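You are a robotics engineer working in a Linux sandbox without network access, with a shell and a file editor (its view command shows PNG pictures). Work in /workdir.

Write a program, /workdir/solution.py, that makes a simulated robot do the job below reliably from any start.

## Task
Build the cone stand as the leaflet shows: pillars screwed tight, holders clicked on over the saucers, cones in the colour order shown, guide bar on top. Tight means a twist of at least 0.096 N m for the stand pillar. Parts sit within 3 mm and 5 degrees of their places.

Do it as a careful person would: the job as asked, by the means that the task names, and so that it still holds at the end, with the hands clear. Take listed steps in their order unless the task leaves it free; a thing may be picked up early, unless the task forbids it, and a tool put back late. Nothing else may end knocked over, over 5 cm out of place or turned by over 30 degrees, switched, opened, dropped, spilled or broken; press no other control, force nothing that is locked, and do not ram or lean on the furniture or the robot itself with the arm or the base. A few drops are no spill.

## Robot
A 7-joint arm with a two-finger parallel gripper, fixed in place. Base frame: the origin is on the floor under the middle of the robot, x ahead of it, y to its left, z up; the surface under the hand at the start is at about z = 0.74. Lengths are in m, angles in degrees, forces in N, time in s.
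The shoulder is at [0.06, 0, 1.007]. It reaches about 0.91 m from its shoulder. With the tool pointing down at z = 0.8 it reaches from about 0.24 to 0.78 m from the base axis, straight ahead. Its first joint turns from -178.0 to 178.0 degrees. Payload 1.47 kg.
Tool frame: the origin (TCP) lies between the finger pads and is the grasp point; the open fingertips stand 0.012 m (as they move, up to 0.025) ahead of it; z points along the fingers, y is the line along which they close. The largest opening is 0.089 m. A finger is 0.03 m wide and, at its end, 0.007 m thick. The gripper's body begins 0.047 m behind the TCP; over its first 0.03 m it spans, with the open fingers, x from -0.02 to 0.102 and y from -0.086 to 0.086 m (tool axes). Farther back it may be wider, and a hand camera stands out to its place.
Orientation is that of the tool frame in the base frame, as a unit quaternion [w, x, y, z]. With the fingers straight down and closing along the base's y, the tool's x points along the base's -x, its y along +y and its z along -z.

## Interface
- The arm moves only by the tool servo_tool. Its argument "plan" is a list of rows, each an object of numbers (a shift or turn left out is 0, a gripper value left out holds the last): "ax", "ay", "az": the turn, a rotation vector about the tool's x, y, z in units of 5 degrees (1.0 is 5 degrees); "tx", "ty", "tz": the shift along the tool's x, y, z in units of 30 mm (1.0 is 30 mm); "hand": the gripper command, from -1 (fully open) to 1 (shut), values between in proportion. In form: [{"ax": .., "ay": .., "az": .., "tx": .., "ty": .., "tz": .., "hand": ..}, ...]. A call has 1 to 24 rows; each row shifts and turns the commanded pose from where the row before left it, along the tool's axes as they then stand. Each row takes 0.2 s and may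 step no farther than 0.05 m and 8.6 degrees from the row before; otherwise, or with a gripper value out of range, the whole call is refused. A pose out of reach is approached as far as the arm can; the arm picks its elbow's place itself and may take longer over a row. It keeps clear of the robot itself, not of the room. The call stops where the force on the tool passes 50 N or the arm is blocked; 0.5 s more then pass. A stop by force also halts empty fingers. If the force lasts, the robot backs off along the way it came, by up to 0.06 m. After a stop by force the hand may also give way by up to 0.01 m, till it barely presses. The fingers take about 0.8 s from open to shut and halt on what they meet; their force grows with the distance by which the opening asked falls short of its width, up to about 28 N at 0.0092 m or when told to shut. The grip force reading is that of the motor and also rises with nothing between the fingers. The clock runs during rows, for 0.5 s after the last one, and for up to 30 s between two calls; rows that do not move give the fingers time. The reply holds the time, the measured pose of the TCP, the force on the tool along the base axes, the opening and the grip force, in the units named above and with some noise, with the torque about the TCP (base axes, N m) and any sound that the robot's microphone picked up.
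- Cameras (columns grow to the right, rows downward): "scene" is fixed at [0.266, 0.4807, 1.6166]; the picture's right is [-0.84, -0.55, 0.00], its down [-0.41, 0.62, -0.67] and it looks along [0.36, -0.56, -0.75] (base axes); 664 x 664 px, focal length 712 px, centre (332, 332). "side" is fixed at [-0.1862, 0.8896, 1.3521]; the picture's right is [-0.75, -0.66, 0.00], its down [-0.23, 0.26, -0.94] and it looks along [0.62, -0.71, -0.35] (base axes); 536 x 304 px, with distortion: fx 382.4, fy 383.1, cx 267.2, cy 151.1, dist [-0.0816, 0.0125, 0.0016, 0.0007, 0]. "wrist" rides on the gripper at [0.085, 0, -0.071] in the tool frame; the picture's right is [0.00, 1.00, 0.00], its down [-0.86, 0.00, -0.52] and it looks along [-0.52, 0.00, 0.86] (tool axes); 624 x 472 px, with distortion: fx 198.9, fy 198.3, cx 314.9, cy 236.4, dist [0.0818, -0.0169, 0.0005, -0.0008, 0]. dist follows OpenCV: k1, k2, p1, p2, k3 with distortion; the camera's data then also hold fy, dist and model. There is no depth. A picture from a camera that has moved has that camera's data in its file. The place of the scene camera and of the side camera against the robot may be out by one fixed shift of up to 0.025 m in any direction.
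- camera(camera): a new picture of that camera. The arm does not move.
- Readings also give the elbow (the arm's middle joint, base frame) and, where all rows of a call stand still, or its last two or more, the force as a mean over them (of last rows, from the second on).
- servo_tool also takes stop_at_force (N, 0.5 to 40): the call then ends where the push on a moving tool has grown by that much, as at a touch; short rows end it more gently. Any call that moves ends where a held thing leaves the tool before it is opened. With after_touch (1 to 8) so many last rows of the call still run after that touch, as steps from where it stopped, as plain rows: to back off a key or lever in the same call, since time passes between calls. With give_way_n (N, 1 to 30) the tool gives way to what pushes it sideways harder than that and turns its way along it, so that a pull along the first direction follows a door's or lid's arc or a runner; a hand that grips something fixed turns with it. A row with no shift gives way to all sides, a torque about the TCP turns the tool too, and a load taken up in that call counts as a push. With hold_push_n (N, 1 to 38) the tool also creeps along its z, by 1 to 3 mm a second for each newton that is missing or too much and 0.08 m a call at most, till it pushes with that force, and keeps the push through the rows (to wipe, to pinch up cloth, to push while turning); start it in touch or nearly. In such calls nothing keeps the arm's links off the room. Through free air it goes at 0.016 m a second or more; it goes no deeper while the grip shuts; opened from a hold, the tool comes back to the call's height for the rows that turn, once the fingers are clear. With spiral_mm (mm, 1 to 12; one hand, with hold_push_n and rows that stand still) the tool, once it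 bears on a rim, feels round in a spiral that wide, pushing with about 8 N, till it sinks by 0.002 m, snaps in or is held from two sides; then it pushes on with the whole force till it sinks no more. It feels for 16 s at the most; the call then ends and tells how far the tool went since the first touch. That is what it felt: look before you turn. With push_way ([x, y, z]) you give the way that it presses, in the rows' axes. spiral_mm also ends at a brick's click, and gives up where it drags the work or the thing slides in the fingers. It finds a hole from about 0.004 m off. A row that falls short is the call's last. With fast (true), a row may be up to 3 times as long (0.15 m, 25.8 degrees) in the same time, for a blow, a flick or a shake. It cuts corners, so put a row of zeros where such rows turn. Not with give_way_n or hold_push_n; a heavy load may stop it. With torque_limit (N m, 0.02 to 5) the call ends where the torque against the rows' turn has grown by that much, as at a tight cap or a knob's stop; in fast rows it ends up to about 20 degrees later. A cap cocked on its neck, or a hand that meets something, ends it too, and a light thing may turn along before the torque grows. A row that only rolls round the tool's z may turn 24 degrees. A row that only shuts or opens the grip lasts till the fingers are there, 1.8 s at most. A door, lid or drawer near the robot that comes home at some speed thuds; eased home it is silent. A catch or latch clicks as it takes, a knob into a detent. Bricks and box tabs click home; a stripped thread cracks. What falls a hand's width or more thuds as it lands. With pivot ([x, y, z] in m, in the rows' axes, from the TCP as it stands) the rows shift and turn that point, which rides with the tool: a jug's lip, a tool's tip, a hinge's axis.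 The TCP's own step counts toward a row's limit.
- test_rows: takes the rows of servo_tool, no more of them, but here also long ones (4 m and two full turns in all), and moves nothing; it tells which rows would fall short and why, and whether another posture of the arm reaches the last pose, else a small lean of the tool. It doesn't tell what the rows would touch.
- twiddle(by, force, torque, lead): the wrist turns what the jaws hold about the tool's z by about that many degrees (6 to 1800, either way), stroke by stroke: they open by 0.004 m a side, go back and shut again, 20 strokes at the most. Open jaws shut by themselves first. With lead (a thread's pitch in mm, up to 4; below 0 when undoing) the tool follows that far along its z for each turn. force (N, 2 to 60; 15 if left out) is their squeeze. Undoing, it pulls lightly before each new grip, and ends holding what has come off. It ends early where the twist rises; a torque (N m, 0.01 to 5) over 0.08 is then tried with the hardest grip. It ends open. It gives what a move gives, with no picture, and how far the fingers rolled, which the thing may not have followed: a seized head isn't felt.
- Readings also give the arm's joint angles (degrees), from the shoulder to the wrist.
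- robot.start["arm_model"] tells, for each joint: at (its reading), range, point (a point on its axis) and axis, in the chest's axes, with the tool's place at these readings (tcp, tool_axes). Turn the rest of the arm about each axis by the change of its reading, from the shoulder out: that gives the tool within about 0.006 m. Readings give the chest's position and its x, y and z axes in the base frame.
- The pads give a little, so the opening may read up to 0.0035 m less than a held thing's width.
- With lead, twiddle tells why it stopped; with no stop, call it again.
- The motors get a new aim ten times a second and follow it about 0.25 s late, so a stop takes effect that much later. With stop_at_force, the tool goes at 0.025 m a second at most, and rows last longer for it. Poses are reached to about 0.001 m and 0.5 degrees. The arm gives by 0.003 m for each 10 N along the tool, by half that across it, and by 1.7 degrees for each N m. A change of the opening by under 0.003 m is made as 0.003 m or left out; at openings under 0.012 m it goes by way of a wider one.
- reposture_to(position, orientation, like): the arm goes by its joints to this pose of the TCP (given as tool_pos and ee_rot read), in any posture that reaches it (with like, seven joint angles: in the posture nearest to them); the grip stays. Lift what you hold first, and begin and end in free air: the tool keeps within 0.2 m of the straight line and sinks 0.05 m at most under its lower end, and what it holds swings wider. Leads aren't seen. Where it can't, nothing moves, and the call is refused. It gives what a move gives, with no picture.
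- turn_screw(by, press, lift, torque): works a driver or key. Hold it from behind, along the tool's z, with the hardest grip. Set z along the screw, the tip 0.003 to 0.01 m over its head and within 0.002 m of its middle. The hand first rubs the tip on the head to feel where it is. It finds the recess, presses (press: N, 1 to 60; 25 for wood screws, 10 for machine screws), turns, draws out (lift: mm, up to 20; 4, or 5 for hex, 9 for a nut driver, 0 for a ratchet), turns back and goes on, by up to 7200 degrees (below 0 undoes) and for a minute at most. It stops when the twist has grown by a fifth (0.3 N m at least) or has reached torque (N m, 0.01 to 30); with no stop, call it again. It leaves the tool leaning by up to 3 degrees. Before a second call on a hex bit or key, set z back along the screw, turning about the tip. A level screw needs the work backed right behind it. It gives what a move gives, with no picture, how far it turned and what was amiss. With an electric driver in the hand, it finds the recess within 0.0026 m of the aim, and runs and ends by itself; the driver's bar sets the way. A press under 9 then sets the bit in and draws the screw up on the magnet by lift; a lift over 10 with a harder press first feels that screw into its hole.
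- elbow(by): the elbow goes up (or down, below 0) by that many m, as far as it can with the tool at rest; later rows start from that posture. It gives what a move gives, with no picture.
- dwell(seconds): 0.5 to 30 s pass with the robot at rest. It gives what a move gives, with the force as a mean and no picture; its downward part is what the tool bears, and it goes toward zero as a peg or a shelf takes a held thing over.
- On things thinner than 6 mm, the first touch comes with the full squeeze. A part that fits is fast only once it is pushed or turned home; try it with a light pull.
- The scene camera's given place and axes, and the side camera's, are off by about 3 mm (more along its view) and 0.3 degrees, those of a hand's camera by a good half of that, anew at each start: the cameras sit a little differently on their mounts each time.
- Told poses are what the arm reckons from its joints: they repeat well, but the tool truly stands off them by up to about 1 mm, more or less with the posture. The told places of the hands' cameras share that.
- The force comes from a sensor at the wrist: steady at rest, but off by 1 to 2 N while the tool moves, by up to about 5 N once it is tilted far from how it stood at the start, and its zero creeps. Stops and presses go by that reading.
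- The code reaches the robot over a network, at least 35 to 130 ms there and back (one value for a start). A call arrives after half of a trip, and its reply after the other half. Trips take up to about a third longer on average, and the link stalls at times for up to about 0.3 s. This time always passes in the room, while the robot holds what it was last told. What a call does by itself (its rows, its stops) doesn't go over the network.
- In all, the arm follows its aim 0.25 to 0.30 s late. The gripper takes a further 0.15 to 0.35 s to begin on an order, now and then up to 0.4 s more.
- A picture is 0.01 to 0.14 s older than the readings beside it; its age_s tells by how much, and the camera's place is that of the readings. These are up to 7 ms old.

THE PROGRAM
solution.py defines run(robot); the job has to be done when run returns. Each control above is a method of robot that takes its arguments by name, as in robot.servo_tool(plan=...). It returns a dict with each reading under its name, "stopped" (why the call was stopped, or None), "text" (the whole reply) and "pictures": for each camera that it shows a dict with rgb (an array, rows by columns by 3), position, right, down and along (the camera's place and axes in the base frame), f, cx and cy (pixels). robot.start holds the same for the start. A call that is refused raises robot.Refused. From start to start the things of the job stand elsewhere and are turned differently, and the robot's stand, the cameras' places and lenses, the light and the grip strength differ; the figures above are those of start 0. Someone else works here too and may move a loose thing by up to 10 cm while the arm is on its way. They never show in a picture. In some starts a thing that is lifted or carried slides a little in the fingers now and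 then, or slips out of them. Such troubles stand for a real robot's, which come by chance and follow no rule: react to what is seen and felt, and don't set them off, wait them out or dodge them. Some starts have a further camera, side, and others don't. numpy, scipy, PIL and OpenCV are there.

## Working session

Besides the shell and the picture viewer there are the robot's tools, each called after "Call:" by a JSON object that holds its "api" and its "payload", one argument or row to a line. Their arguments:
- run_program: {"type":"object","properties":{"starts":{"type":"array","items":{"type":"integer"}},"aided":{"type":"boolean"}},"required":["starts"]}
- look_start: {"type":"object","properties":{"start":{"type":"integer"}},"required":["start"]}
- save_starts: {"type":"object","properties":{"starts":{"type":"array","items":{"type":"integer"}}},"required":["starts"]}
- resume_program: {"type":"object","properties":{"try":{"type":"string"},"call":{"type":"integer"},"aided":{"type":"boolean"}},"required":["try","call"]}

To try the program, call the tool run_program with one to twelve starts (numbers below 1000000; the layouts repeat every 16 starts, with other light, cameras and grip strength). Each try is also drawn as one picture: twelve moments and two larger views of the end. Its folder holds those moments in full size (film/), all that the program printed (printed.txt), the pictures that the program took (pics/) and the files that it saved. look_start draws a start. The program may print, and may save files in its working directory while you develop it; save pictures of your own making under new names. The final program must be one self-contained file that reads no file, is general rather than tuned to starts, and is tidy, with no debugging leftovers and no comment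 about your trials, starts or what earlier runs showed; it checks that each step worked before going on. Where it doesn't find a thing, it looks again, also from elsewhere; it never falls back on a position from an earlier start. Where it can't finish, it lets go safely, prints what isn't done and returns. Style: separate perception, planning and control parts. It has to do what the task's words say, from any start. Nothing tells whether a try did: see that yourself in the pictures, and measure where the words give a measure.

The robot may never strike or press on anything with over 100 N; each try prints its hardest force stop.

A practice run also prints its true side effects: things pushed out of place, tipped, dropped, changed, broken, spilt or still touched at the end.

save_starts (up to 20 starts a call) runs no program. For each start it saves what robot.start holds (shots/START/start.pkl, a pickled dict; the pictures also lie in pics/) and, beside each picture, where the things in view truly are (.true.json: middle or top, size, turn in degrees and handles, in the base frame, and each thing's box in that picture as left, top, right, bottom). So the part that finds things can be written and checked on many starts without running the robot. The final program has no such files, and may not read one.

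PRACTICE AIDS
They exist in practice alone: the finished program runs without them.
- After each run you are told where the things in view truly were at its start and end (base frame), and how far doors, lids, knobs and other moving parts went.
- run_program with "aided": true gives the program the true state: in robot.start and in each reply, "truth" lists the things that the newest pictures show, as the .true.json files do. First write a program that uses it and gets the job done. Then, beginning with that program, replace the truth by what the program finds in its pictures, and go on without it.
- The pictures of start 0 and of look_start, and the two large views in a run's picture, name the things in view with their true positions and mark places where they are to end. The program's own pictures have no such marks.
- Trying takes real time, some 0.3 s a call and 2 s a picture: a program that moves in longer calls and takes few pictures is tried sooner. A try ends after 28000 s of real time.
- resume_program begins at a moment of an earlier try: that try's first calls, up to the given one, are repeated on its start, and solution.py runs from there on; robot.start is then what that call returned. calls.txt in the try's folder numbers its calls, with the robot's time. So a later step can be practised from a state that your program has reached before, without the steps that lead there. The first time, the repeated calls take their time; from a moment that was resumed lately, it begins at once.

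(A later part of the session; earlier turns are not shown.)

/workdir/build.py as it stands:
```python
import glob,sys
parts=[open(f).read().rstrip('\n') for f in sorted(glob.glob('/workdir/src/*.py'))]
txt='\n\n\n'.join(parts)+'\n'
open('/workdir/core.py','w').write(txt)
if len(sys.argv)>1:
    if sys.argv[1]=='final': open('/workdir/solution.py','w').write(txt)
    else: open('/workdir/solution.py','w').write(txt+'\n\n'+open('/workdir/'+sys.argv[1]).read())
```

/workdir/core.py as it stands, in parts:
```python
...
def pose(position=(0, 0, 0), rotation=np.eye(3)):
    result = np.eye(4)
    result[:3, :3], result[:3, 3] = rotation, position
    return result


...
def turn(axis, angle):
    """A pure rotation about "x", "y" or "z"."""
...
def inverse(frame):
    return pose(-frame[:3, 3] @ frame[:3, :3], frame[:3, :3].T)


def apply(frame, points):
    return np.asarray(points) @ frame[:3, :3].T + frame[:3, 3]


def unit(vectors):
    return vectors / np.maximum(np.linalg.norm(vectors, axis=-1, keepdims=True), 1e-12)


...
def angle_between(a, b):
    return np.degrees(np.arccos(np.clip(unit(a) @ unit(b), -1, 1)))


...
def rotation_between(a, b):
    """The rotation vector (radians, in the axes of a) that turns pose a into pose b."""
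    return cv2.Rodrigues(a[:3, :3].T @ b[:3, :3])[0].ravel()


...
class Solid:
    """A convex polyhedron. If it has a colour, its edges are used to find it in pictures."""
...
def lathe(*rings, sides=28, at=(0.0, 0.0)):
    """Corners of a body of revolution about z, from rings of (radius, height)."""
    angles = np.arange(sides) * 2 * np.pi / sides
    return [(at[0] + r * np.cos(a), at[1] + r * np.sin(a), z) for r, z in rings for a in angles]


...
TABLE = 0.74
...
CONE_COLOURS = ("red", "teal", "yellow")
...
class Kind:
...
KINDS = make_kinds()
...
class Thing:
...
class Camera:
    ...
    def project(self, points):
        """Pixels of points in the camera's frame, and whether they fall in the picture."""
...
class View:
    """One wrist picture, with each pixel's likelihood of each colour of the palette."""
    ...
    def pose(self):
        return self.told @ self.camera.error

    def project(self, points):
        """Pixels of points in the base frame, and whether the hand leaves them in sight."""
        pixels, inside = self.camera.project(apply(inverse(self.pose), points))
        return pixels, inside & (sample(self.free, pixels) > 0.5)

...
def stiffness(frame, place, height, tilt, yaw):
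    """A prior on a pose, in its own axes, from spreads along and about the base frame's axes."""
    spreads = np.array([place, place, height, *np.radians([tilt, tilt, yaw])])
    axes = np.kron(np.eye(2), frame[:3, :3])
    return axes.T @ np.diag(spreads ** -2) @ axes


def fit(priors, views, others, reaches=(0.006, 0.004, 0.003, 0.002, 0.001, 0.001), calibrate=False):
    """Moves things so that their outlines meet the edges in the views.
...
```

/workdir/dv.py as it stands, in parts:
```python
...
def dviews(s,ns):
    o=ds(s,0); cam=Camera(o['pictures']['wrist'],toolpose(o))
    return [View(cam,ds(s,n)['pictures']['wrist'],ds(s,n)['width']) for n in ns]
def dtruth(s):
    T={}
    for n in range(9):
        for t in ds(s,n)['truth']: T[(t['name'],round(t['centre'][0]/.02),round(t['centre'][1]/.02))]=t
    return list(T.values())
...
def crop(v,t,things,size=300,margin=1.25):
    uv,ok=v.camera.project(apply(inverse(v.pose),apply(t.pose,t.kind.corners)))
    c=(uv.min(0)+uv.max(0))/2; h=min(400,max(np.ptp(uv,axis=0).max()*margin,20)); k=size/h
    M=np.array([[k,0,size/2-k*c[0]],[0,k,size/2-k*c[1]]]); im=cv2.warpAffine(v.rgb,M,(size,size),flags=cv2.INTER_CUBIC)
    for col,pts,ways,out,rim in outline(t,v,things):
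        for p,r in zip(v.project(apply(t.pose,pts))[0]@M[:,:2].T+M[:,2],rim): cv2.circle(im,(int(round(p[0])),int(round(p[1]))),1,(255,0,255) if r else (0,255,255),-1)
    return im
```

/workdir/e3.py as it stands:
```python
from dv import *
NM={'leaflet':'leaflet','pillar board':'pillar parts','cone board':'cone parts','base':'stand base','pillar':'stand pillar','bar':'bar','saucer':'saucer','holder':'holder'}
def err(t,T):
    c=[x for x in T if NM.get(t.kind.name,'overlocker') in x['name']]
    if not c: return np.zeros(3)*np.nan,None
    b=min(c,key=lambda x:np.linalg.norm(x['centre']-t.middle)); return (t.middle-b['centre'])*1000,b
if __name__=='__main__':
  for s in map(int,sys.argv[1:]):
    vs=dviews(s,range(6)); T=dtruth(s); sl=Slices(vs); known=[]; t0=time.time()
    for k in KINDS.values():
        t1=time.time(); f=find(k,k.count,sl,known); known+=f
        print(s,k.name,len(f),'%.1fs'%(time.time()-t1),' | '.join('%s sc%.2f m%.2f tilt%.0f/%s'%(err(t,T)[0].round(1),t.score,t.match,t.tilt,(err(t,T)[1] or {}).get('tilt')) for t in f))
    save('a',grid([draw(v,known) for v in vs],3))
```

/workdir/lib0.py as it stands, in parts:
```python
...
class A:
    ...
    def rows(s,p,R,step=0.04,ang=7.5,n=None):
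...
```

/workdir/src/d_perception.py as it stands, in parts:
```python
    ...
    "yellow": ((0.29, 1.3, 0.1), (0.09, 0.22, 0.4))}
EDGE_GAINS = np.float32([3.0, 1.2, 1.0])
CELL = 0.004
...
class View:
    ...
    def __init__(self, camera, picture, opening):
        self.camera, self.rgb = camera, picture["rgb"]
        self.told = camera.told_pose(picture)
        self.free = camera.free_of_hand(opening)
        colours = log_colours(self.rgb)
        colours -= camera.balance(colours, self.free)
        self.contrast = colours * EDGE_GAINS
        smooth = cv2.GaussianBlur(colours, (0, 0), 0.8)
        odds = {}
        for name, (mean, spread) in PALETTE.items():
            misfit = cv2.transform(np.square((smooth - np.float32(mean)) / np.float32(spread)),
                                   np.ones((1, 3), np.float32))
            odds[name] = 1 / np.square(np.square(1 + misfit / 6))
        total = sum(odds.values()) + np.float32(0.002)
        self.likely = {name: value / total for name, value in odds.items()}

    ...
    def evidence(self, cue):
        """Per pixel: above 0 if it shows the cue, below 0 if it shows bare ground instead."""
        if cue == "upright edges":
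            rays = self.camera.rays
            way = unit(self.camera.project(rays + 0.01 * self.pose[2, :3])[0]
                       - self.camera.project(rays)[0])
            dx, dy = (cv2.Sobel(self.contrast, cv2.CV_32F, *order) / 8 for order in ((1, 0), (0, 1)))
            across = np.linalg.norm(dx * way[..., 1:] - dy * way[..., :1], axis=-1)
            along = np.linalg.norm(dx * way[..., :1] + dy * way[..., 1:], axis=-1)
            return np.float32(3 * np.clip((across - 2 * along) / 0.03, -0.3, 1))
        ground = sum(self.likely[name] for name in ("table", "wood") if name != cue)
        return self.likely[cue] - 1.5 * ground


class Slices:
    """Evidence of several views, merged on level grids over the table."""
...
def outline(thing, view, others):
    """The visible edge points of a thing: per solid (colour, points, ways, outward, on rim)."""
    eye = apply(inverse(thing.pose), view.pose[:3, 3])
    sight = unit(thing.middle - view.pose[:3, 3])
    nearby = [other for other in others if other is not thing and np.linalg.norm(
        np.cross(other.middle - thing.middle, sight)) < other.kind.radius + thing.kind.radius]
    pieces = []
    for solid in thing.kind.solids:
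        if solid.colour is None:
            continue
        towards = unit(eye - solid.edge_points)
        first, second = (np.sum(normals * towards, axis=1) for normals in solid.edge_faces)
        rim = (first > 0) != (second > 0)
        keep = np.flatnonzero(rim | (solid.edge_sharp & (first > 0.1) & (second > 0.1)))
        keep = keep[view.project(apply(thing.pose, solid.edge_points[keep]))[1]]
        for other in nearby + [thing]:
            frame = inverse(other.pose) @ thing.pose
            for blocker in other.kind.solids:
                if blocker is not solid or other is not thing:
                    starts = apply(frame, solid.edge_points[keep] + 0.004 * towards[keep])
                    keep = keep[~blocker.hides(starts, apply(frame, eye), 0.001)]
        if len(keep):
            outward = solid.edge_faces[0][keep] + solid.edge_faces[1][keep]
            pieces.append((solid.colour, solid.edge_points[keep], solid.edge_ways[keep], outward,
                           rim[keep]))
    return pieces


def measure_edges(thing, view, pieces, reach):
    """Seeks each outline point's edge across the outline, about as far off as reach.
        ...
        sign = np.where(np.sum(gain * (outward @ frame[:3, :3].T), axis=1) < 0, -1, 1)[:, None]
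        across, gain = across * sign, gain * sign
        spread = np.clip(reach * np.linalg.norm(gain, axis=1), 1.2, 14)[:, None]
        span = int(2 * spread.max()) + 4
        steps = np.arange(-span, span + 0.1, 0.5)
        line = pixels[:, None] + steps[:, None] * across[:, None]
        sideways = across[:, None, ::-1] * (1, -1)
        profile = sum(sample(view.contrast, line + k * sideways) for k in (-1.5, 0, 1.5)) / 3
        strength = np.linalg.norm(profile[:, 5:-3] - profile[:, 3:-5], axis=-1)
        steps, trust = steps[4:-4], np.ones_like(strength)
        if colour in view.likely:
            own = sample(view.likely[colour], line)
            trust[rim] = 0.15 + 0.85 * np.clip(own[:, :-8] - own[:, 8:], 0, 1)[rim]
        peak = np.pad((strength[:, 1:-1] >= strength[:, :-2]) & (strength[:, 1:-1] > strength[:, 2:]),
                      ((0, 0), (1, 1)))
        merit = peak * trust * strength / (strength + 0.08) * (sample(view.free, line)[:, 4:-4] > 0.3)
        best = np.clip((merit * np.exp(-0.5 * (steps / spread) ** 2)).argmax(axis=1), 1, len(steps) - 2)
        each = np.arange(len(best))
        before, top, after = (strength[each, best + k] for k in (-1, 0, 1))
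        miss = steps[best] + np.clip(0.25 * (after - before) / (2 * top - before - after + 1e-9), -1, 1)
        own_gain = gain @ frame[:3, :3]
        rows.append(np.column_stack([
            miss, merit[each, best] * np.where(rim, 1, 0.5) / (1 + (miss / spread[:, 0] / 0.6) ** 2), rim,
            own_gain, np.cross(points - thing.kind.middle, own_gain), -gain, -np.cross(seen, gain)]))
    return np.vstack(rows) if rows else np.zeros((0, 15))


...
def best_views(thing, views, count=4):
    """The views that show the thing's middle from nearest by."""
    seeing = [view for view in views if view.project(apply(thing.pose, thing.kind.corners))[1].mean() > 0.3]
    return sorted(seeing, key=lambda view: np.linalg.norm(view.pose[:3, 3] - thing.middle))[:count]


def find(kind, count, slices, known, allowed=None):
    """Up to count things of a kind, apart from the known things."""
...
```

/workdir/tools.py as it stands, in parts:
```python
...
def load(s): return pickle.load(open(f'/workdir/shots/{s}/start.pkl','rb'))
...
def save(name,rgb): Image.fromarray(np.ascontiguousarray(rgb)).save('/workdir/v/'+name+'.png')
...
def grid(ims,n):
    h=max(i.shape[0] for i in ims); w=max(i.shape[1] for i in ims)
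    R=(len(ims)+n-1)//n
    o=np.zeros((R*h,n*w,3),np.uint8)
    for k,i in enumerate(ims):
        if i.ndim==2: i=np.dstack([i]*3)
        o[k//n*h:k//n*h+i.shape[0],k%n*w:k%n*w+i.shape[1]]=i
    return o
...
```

View /workdir/v/a.png

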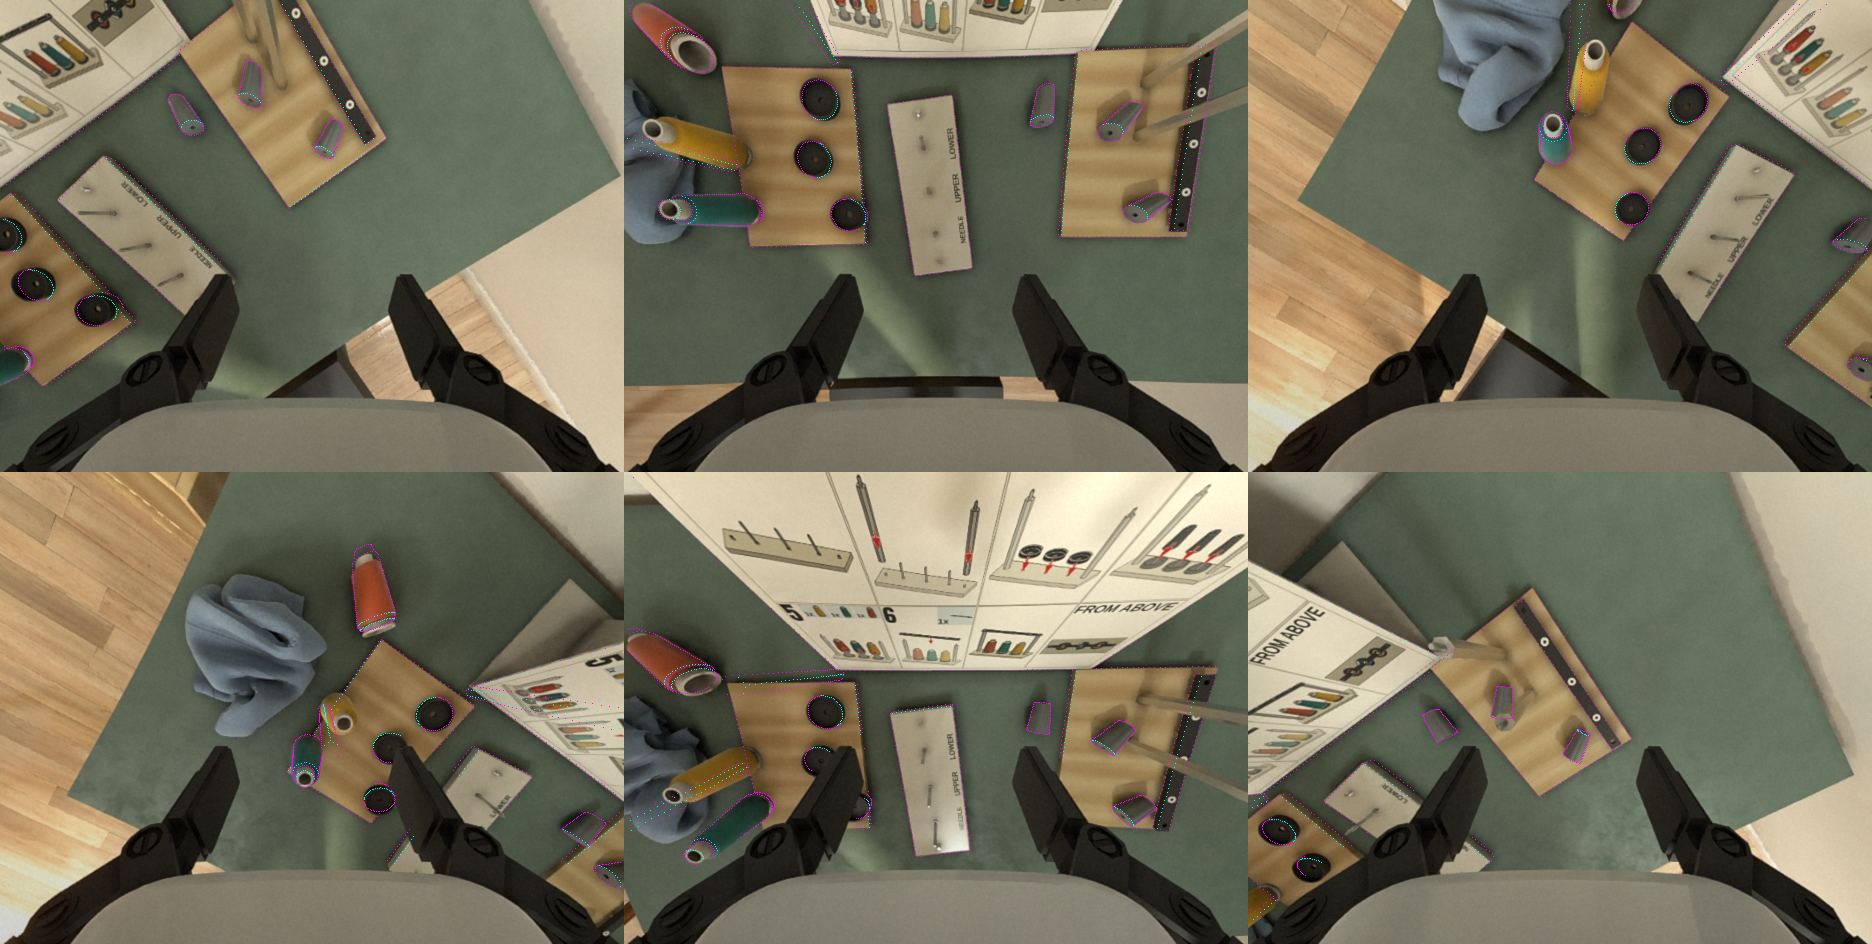

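```bash
cd /workdir && cat >> dv.py <<'EOF'
def truethings(T,colours=None):
    out=[]
    for t in T:
        n=t['name']; c=np.array(t['centre'])
        k={'cone stand base':'base','cone saucer':'saucer','stand pillar':'pillar','thread guide bar':'bar','cone holder':'holder','overlocker cone':'red cone','cone stand leaflet':'leaflet','pillar parts board':'pillar board','cone parts board':'cone board'}.get(n)
        if k is None or t['tilt']>3: continue
        K=KINDS[k]; yaw=t['yaw']+(90 if 'board' in k else 0)+(90 if k=='pillar' else 0)
        P=pose(c)@turn('z',yaw)@pose(-K.middle)
        if 'board' in k: P[2,3]=TABLE
        out.append(Thing(K,P))
    return out
def truecal(s):
    vs=dviews(s,range(9)); th=truethings(dtruth(s))
    use=[t for t in th if t.kind.name in('base','pillar board','bar')]
    fit({t:stiffness(t.pose,.0003,.0003,.05,.3) for t in use},vs,th,calibrate=True)
    return vs,th
EOF
cat > e4.py <<'EOF'
from dv import *
import os
vs,th=truecal(3); cam=vs[0].camera; print(cam.error[:3,3]*1000,np.degrees(rotation_between(np.eye(4),cam.error)))
C=[]
for f in sorted(glob.glob('runs/0[01]*_start3/p??.pkl')):
    o=pickle.load(open(f,'rb'))
    if 'wrist' not in o['pictures'] or not o.get('truth'): continue
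    v=View(cam,o['pictures']['wrist'],o.get('width',.089)); T=truethings(o['truth'])
    for t in T:
        uv,ok=cam.project(apply(inverse(v.pose),apply(t.pose,t.kind.corners)))
        if ok.all(): C.append((t.kind.name,np.linalg.norm(t.middle-v.pose[:3,3]),f,v,t,T))
ims=[]
for k in ('saucer','red cone','holder','pillar'):
    L=sorted([c for c in C if c[0]==k],key=lambda c:c[1])
    for c in [L[i] for i in (0,2,4,7)] if len(L)>7 else (L*4)[:4]:
        print(k,round(c[1],3),c[2]); ims.append(crop(c[3],c[4],[c[4]],450))
save('a',grid(ims,4))
EOF
python e4.py
```

```text
[-0.1246172   0.82244945 -0.87106371] [ 0.14599507 -0.04741831  0.08133507]
saucer 0.112 runs/009_start3/p01.pkl
saucer 0.124 runs/009_start3/p02.pkl
saucer 0.124 runs/009_start3/p01.pkl
saucer 0.155 runs/015_start3/p00.pkl
red cone 0.138 runs/015_start3/p06.pkl
red cone 0.138 runs/015_start3/p05.pkl
red cone 0.138 runs/015_start3/p07.pkl
red cone 0.212 runs/015_start3/p02.pkl
holder 0.126 runs/009_start3/p13.pkl
holder 0.128 runs/010_start3/p04.pkl
holder 0.13 runs/014_start3/p10.pkl
holder 0.13 runs/014_start3/p08.pkl
pillar 0.127 runs/007_start3/p04.pkl
pillar 0.149 runs/007_start3/p10.pkl
pillar 0.152 runs/008_start3/p04.pkl
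pillar 0.153 runs/008_start3/p00.pkl
```

View /workdir/v/a.png

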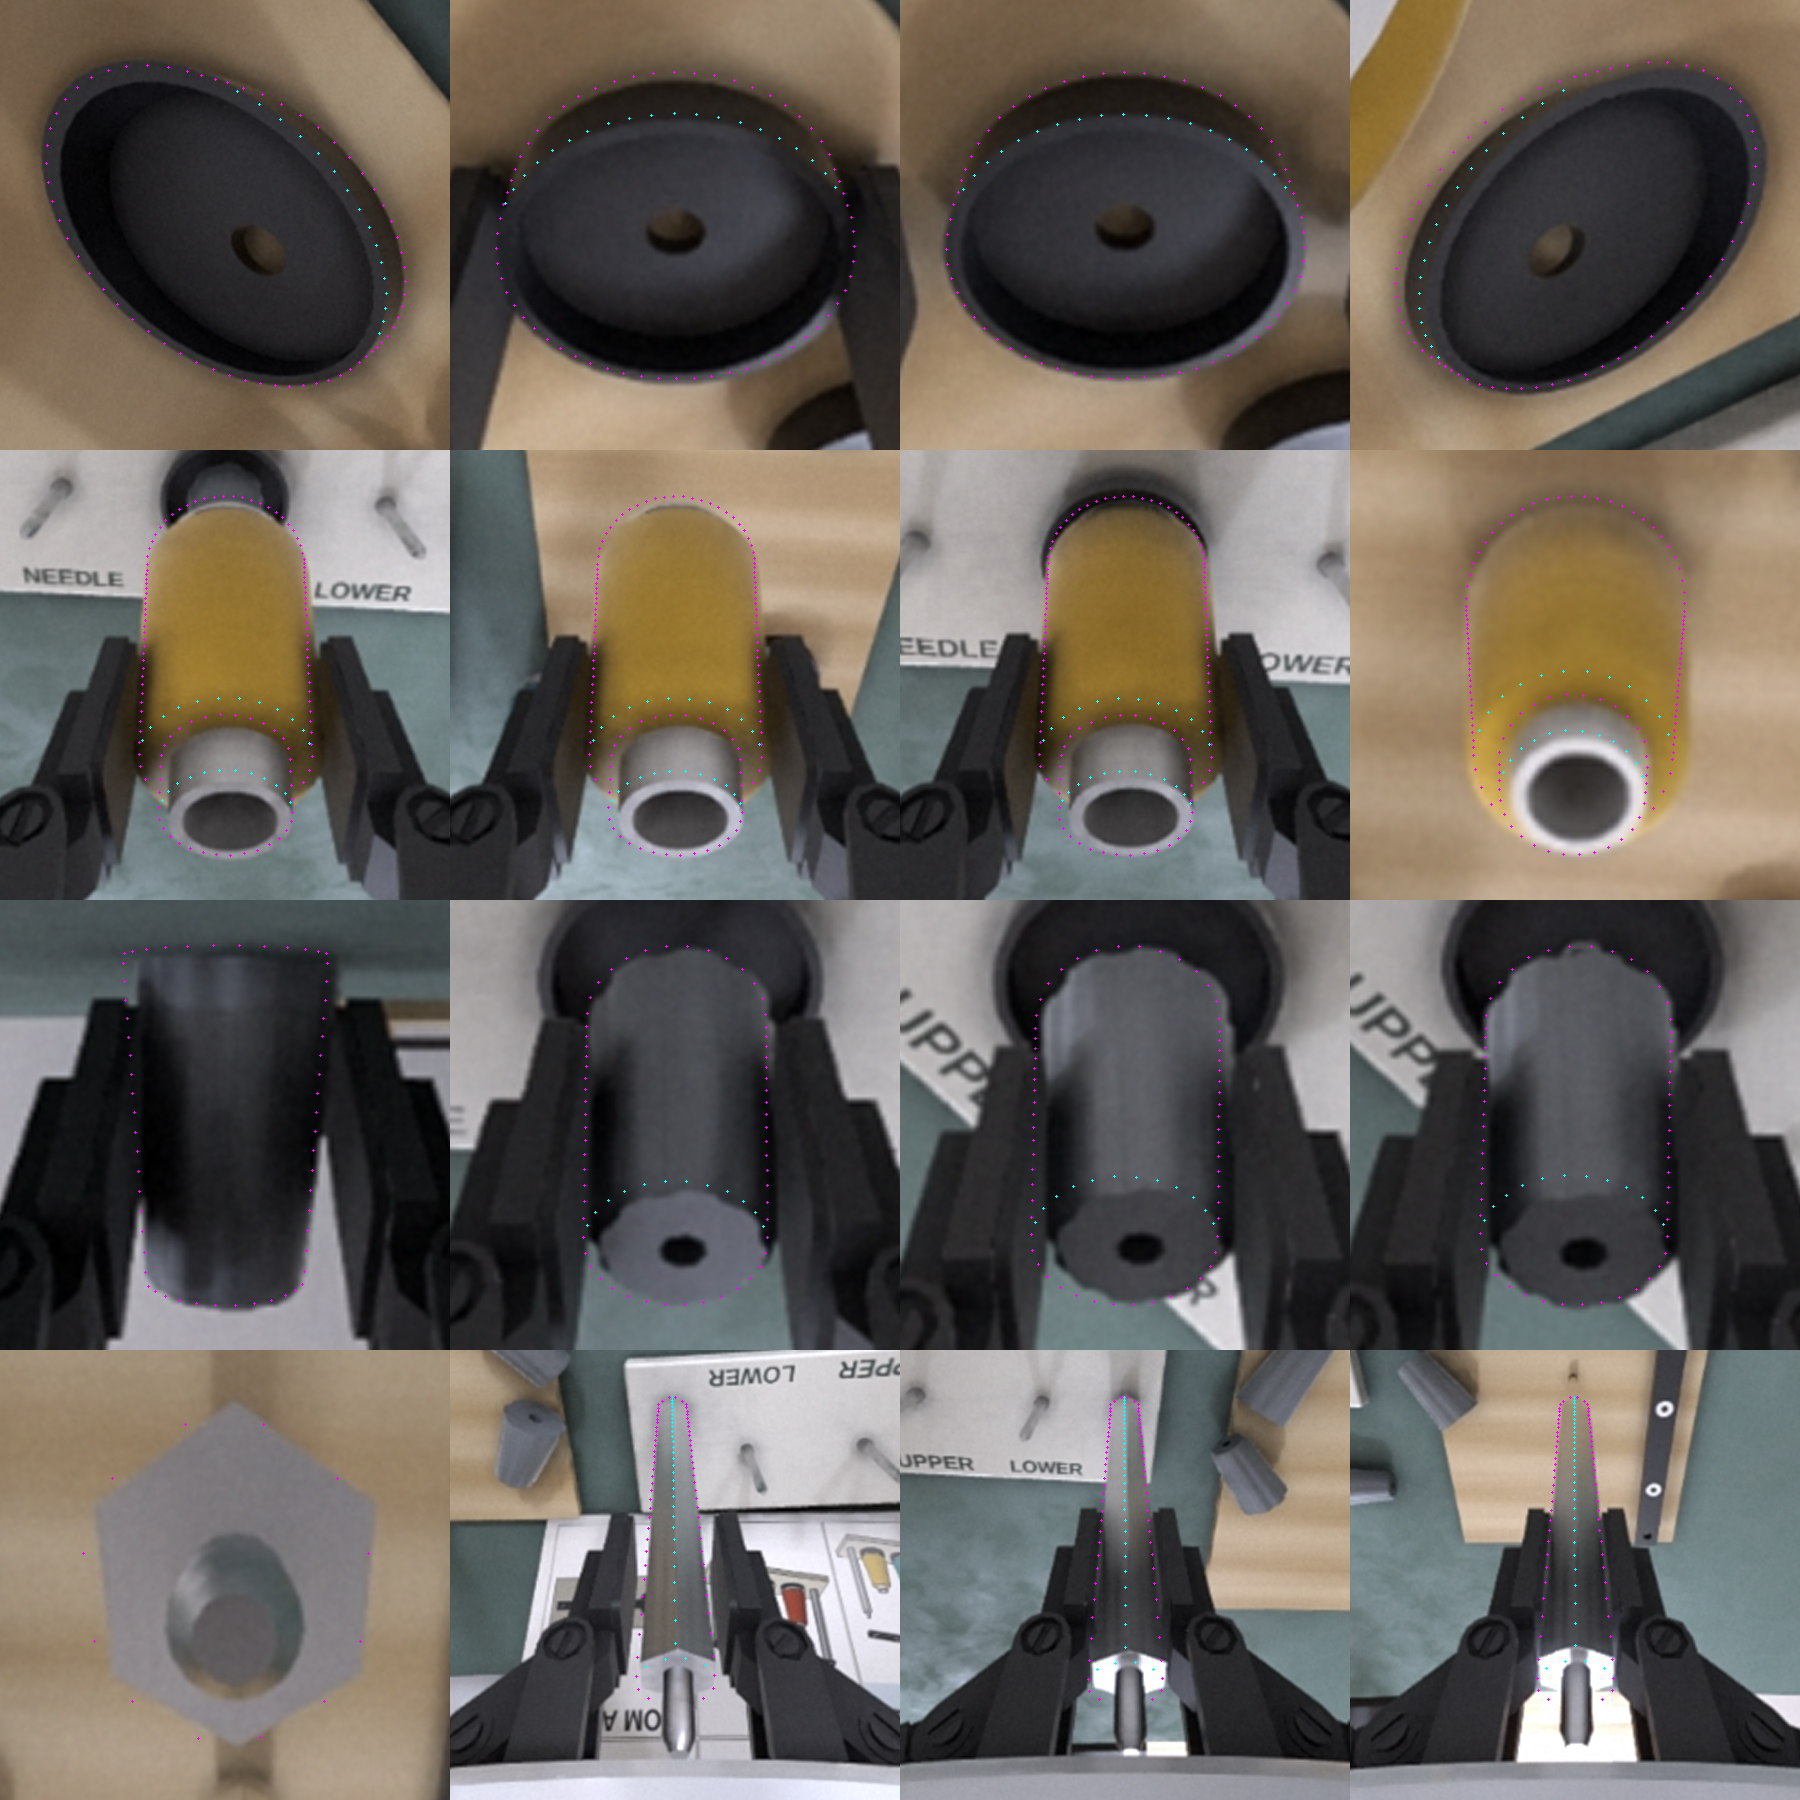

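```bash
cd /workdir && python - <<'EOF'
p='src/d_perception.py'; t=open(p).read()
t=t.replace("EDGE_GAINS = np.float32([3.0, 1.2, 1.0])","CONTRASTS = np.float32([[-1.5, 3.0, -1.5], [1.2, 0.0, -1.2], [1 / 3, 1 / 3, 1 / 3]])\nGAM=1.0")
t=t.replace("self.contrast = colours * EDGE_GAINS","self.contrast = cv2.transform(cv2.GaussianBlur(255*(np.float32(self.rgb)/255)**GAM, (0, 0), 0.6), CONTRASTS)")
t=t.replace("""        strength = np.linalg.norm(profile[:, 5:-3] - profile[:, 3:-5], axis=-1)
""","""        strength = np.linalg.norm(profile[:, 5:-3] - profile[:, 3:-5], axis=-1)
        strength /= profile[..., 2].mean(axis=1, keepdims=True) + 8
""")
t=t.replace("""dx, dy = (cv2.Sobel(self.contrast, cv2.CV_32F, *order) / 8 for order in ((1, 0), (0, 1)))""","""scale = 8 * (cv2.blur(self.contrast[..., 2], (7, 7))[..., None] + 8)
            dx, dy = (cv2.Sobel(self.contrast, -1, *order) / scale for order in ((1, 0), (0, 1)))""")
open(p,'w').write(t)
EOF
cat > e5.py <<'EOF'
from dv import *
import collections
for gam in (1.0,2.2):
  S.GAM=gam; M=collections.defaultdict(list)
  for s in (1,3,5,6,10,11,12,14):
    vs,th=truecal(s)
    for t in th:
        if t.kind.name not in('saucer','base','bar','pillar board','cone board','pillar'): continue
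        for v in vs:
            for pc in outline(t,v,th):
                r=measure_edges(t,v,[pc],.0015); lo=pc[1][:,2]<.001; mm=np.linalg.norm(r[:,3:6],axis=1)
                for nm,m in (('low',lo),('toprim',~lo&pc[4]),('crease',~lo&~pc[4])):
                    M[t.kind.name,nm].append(np.c_[r[m,0],r[m,1],r[m,0]/mm[m]*1000])
  for k,L in sorted(M.items()):
    a=np.vstack(L); print(gam,k,len(a),'miss px %.2f  mm %.2f sd %.2f w %.2f'%(np.average(a[:,0],weights=a[:,1]),np.average(a[:,2],weights=a[:,1]),np.sqrt(np.cov(a[:,0],aweights=a[:,1])),a[:,1].mean()))
EOF
python e5.py
```

```text
1.0 ('bar', 'crease') 1310 miss px 0.15  mm 0.24 sd 0.55 w 0.22
1.0 ('bar', 'low') 1505 miss px -0.14  mm -0.20 sd 0.33 w 0.38
1.0 ('bar', 'toprim') 1627 miss px -0.06  mm -0.08 sd 0.27 w 0.52
1.0 ('base', 'crease') 1278 miss px 0.06  mm 0.11 sd 0.44 w 0.27
1.0 ('base', 'low') 1563 miss px -0.51  mm -0.89 sd 0.59 w 0.25
1.0 ('base', 'toprim') 5113 miss px -0.13  mm -0.19 sd 0.32 w 0.63
1.0 ('cone board', 'crease') 1788 miss px 0.03  mm 0.03 sd 0.55 w 0.26
1.0 ('cone board', 'low') 2237 miss px -0.37  mm -0.53 sd 0.70 w 0.26
1.0 ('cone board', 'toprim') 2926 miss px 0.05  mm 0.03 sd 0.48 w 0.46
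1.0 ('pillar', 'crease') 3294 miss px 0.02  mm 0.04 sd 0.67 w 0.14
1.0 ('pillar', 'low') 598 miss px -0.11  mm -0.14 sd 0.57 w 0.32
1.0 ('pillar', 'toprim') 4182 miss px -0.06  mm -0.06 sd 0.59 w 0.35
1.0 ('pillar board', 'crease') 1999 miss px 0.04  mm 0.06 sd 0.37 w 0.31
1.0 ('pillar board', 'low') 2556 miss px -0.33  mm -0.47 sd 0.46 w 0.37
1.0 ('pillar board', 'toprim') 2838 miss px -0.07  mm -0.11 sd 0.31 w 0.58
1.0 ('saucer', 'crease') 3644 miss px 0.16  mm 0.26 sd 0.69 w 0.20
1.0 ('saucer', 'low') 4372 miss px -0.38  mm -0.57 sd 0.59 w 0.26
1.0 ('saucer', 'toprim') 5652 miss px -0.07  mm -0.16 sd 0.55 w 0.45
2.2 ('bar', 'crease') 1310 miss px 0.21  mm 0.32 sd 0.66 w 0.18
2.2 ('bar', 'low') 1505 miss px 0.05  mm 0.07 sd 0.37 w 0.34
2.2 ('bar', 'toprim') 1627 miss px 0.10  mm 0.14 sd 0.28 w 0.55
2.2 ('base', 'crease') 1277 miss px -0.16  mm -0.27 sd 0.44 w 0.30
2.2 ('base', 'low') 1561 miss px -0.73  mm -1.30 sd 0.77 w 0.19
2.2 ('base', 'toprim') 5116 miss px -0.23  mm -0.35 sd 0.33 w 0.64
2.2 ('cone board', 'crease') 1789 miss px -0.08  mm -0.15 sd 0.59 w 0.28
2.2 ('cone board', 'low') 2239 miss px -0.47  mm -0.69 sd 0.80 w 0.19
2.2 ('cone board', 'toprim') 2929 miss px -0.05  mm -0.12 sd 0.50 w 0.47
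2.2 ('pillar', 'crease') 3299 miss px 0.00  mm 0.01 sd 0.66 w 0.19
2.2 ('pillar', 'low') 598 miss px -0.12  mm -0.14 sd 0.61 w 0.41
2.2 ('pillar', 'toprim') 4186 miss px -0.06  mm -0.07 sd 0.62 w 0.43
2.2 ('pillar board', 'crease') 1999 miss px -0.08  mm -0.11 sd 0.33 w 0.37
2.2 ('pillar board', 'low') 2557 miss px -0.48  mm -0.70 sd 0.49 w 0.31
2.2 ('pillar board', 'toprim') 2833 miss px -0.18  mm -0.27 sd 0.34 w 0.59
2.2 ('saucer', 'crease') 3646 miss px 0.20  mm 0.33 sd 0.76 w 0.17
2.2 ('saucer', 'low') 4379 miss px -0.23  mm -0.34 sd 0.58 w 0.27
2.2 ('saucer', 'toprim') 5659 miss px 0.19  mm 0.23 sd 0.58 w 0.44
```

```bash
cd /workdir && python - <<'EOF'
p='src/d_perception.py'; t=open(p).read()
t=t.replace("\nGAM=1.0","").replace("255*(np.float32(self.rgb)/255)**GAM","np.float32(self.rgb)")
open(p,'w').write(t)
EOF
cat > e6.py <<'EOF'
from dv import *
ims=[]
def side(v,t,L,R):
    ax=t.pose[:3,2]; e=unit(v.pose[:3,3]-t.middle); ex=unit(np.cross(ax,e)); res=(L+.02)/480
    X,Z=np.meshgrid(np.arange(-R,R,res),np.arange(L+.01,-.01,-res))
    P=t.pose[:3,3]+X[...,None]*ex+Z[...,None]*ax
    im=cv2.remap(v.rgb,np.float32(v.project(P)[0]),None,cv2.INTER_CUBIC); im=np.uint8(255*(im/255.)**.75)
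    for x in np.arange(-.03,.031,.005):
        for z in np.arange(0,L+.001,.01): cv2.circle(im,(int((x+R)/res),int((L+.01-z)/res)),1,(255,0,255),-1)
    cv2.putText(im,'%.0f %.2f'%(angle_between(ax,e),np.linalg.norm(v.pose[:3,3]-t.middle)),(2,14),0,.5,(255,255,255))
    return im
for s,c in ((1,'teal'),(4,'teal'),(6,'teal'),(2,'red'),(3,'red'),(14,'red'),(7,'yellow'),(15,'yellow')):
    vs,th=truecal(s); sl=Slices(vs[:6]); t=find(KINDS[c+' cone'],1,sl,[])[0]
    import e3; e,b=e3.err(t,dtruth(s)); print(s,e.round(1),t.tilt,b['tilt']); t.pose[:3,3]-=e/1000
    v=min(best_views(t,vs,5),key=lambda v:abs(angle_between(t.pose[:3,2],v.pose[:3,3]-t.middle)-90)); ims.append(side(v,t,.1,.04))
save('a',grid(ims,4))
EOF
python e6.py
```

```text
1 [-1.9  1.7  0.3] 95.65178725040786 96
4 [-1.3 -0.8  0.6] 96.28789654111024 96
6 [-1.4  0.1  0.7] 96.26881238292817 96
2 [2.7 2.4 2.4] 95.59235064567962 96
3 [ 4.6 -0.1  1.3] 96.15524831758022 96
14 [1.8 2.  0.8] 96.78853470366934 96Traceback (most recent call last):
  File "/workdir/e6.py", line 13, in <module>
    vs,th=truecal(s); sl=Slices(vs[:6]); t=find(KINDS[c+' cone'],1,sl,[])[0]
                                           ~~~~~~~~~~~~~~~~~~~~~~~~~~~~~~^^^
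IndexError: list index out of range
```

View /workdir/v/a.png

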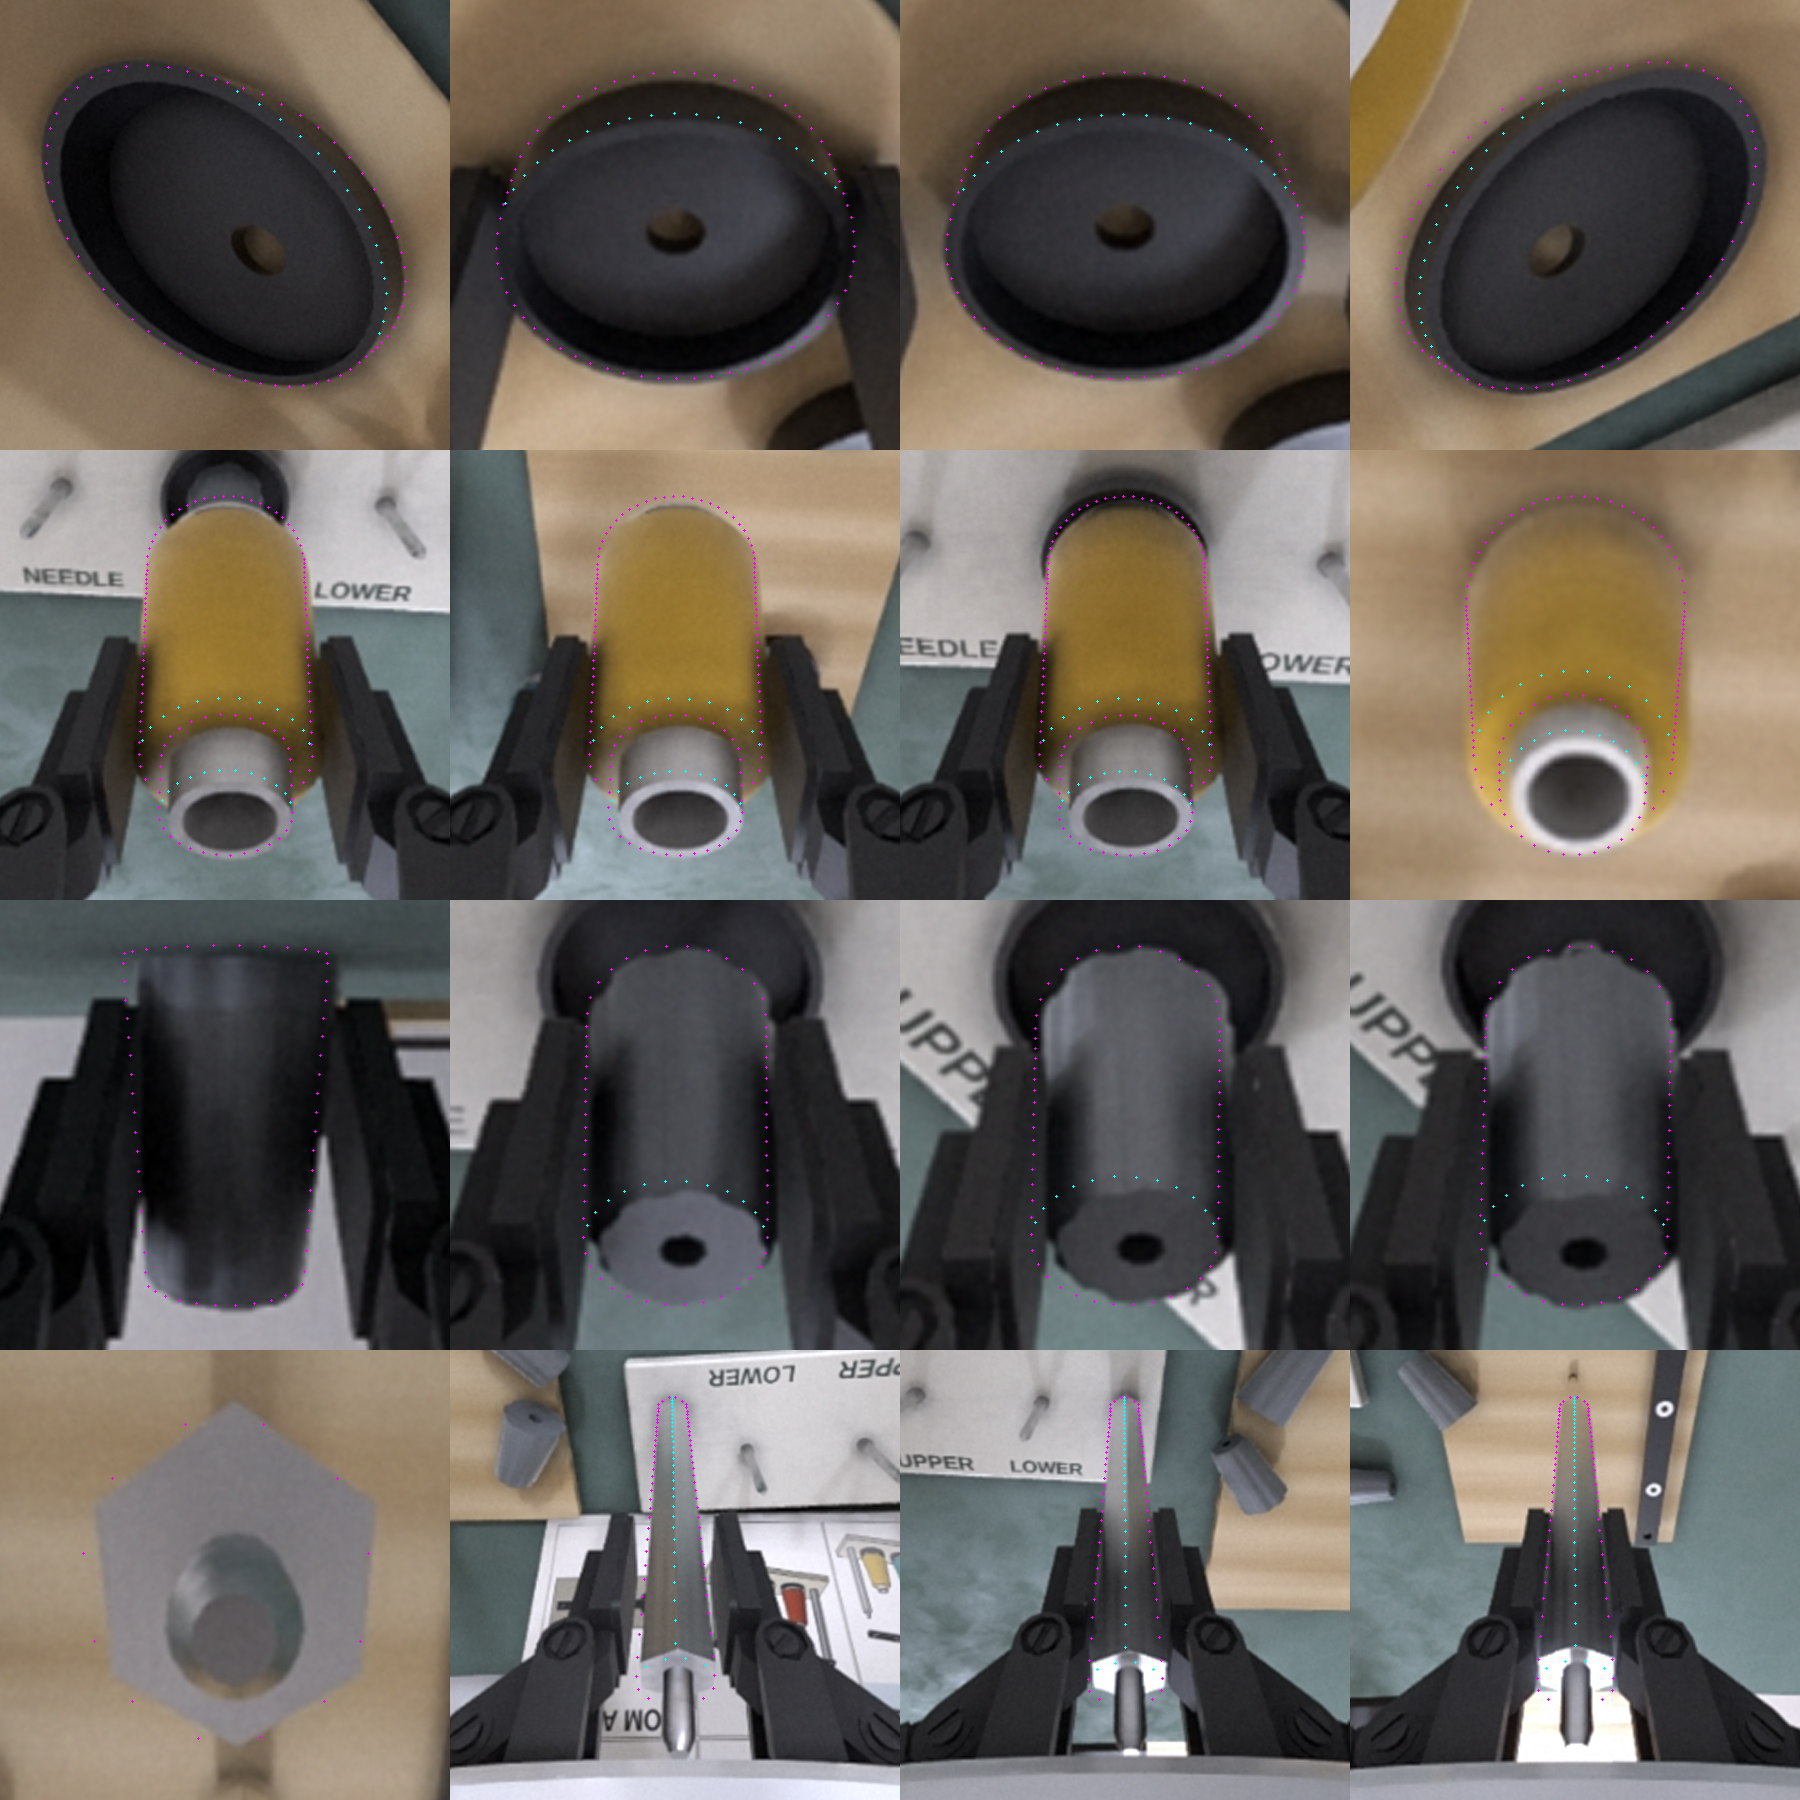

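```bash
cd /workdir && sed -i "s/,(7,'yellow'),(15,'yellow'))/)/; s/grid(ims,4)/grid([ims[i] for i in (0,2,3,5)],4)/" e6.py && python e6.py >/dev/null && echo ok
```

```text
ok
```

View /workdir/v/a.png

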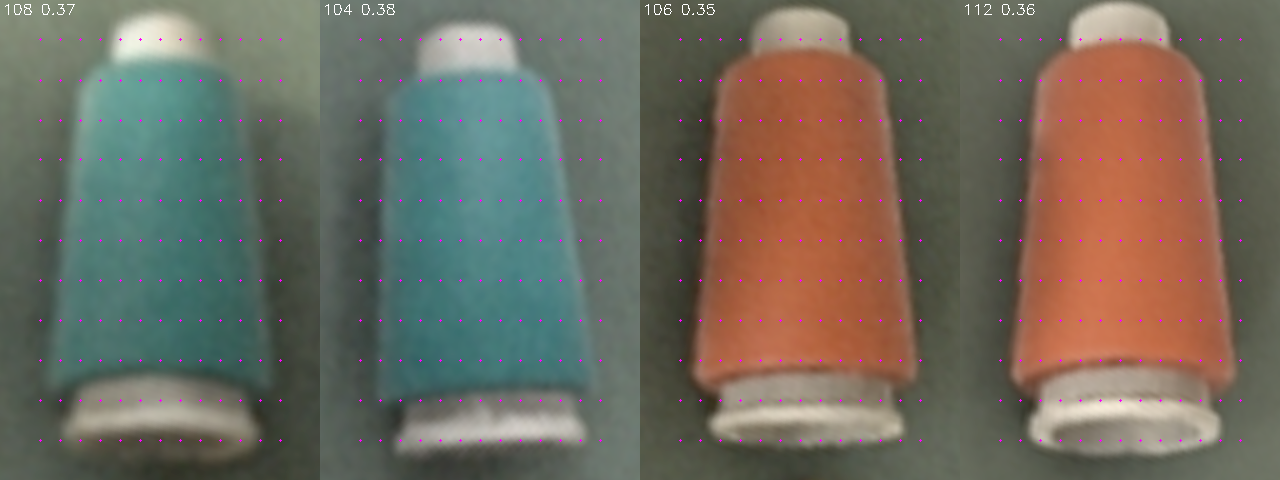

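```bash
cd /workdir && python - <<'EOF'
p='src/d_perception.py'; t=open(p).read()
t=t.replace("""            pieces.append((solid.colour, solid.edge_points[keep], solid.edge_ways[keep], outward,
                           rim[keep]))""","""            pieces.append((solid.colour, solid.edge_points[keep], solid.edge_ways[keep], outward,
                           rim[keep]))""")
t=t.replace("""        own_gain = gain @ frame[:3, :3]
        rows.append(np.column_stack([
            miss, merit[each, best] * np.where(rim, 1, 0.5) / (1 + (miss / spread[:, 0] / 0.6) ** 2), rim,
""","""        own_gain = gain @ frame[:3, :3]
        weight = merit[each, best] / (1 + (miss / spread[:, 0] / 0.6) ** 2) * np.where(rim, 1, 0.5)
        rows.append(np.column_stack([
            miss, weight, rim,
""")
t=t.replace("""        if len(keep):
            outward""","""        if len(keep):
            outward""")
open(p,'w').write(t)
EOF
cat > e7.py <<'EOF'
from dv import *
import e3,copy
which=sys.argv[1]
def mk(d,col):
    d=np.array(d)/1000
    if which=='cone': return Kind(col+' cone',1,[Solid(lathe((d[0],d[1]),(d[2],d[3]),(d[4],d[5]),(d[6],d[7])),col),Solid(lathe((d[8],0),(d[8],d[9])),'white'),Solid(lathe((d[10],d[7]),(d[11],.1)),'white')],[])
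    if which=='holder': return Kind('holder',3,[Solid(lathe((d[0],0),(d[1],d[2])),'grey')],[])
    if which=='saucer': return Kind('saucer',3,[Solid(lathe((d[0],0),(d[1],d[2])),'black')],[])
D={'cone':[25,8,27,11,20,84,16,89,23,3,12.3,11.2],'holder':[17.2,12.3,50],'saucer':[29,29,12]}[which]
E=[]
def add(t,vs,th,free):
    E.append((t,vs,[x for x in th if np.linalg.norm(x.middle-t.middle)>.02 and x.kind.name!='red cone'],free))
for s in (1,3,4,6,11,14):
    vs,th=truecal(s); sl=Slices(vs[:6]); T=dtruth(s)
    for k in KINDS.values():
        if which in k.name and 'board' not in k.name:
            for t in find(k,k.count,sl,[]):
                e,b=e3.err(t,T)
                if b['tilt']==0: t.pose=pose(b['centre'])@pose(-k.middle)
                elif which=='holder': t.pose[2,3]-=e[2]/1000
                if np.abs(e).max()<8: add(t,best_views(t,vs,3),th,b['tilt']>0)
    if s==3:
        cam=vs[0].camera
        for f in sorted(glob.glob('runs/0[01][0-59]_start3/p??.pkl')):
            o=pickle.load(open(f,'rb'))
            if 'wrist' not in o['pictures'] or not o.get('truth') or 'width' not in o and 0: continue
            for t in truethings(o['truth']):
                if which in t.kind.name and 'board' not in t.kind.name and np.linalg.norm(t.middle-o['pictures']['wrist']['position'])<.16 and len(E)<24:
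                    if which=='cone': t.kind=KINDS['yellow cone']
                    add(t,[View(cam,o['pictures']['wrist'],{'cone':.0445,'holder':.029,'saucer':.058}[which])],[],False)
print(len(E))
def cost(d,keep=False):
    K={c:mk(d,c) for c in (CONE_COLOURS if which=='cone' else [KINDS[which].colour])}; tot=0
    for t,vs,th,free in E:
        u=Thing(K[t.kind.colour],t.pose.copy())
        fit({u:stiffness(u.pose,.003 if free else .0005,.0003,1 if free else .2,3)},vs,th,(.003,.002,.001,.001) if keep else (.001,.001))
        if keep: t.pose=u.pose
        tot+=u.match
    return tot/len(E)
for st in (1,.5,.3):
    cost(D,True); best=cost(D)
    for i in range(len(D)):
        for sg in (1,-1):
            while True:
                d=list(D); d[i]+=sg*st; c=cost(d)
                if c>best+1e-4: best,D=c,d
                else: break
    print(st,round(best,3),np.round(D,1))
EOF
export OMP_NUM_THREADS=1; (python e7.py cone > c.log 2>&1 &) ; sleep 2; python e7.py holder; python e7.py saucer; sleep 20; cat c.log
```

```text
36
1 0.3 [17.2 12.3 50. ]
0.5 0.312 [17.2 12.3 49.5]
0.3 0.324 [17.5 12.3 49.5]
30
1 0.379 [28 29 12]
0.5 0.399 [28.  28.5 12.5]
0.3 0.403 [28.  28.5 12.5]
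```

```bash
sleep 100; cat /workdir/c.log
```

```text
26
1 0.301 [22.   7.  28.  16.  20.  86.  14.  89.  23.   3.  12.3 12.2]
0.5 0.336 [21.   7.  27.5 15.  20.5 86.  13.  89.  23.   3.  12.3 12.2]
0.3 0.346 [18.6  7.  27.5 14.4 20.5 86.  12.7 88.7 23.   3.  12.3 11.9]
```

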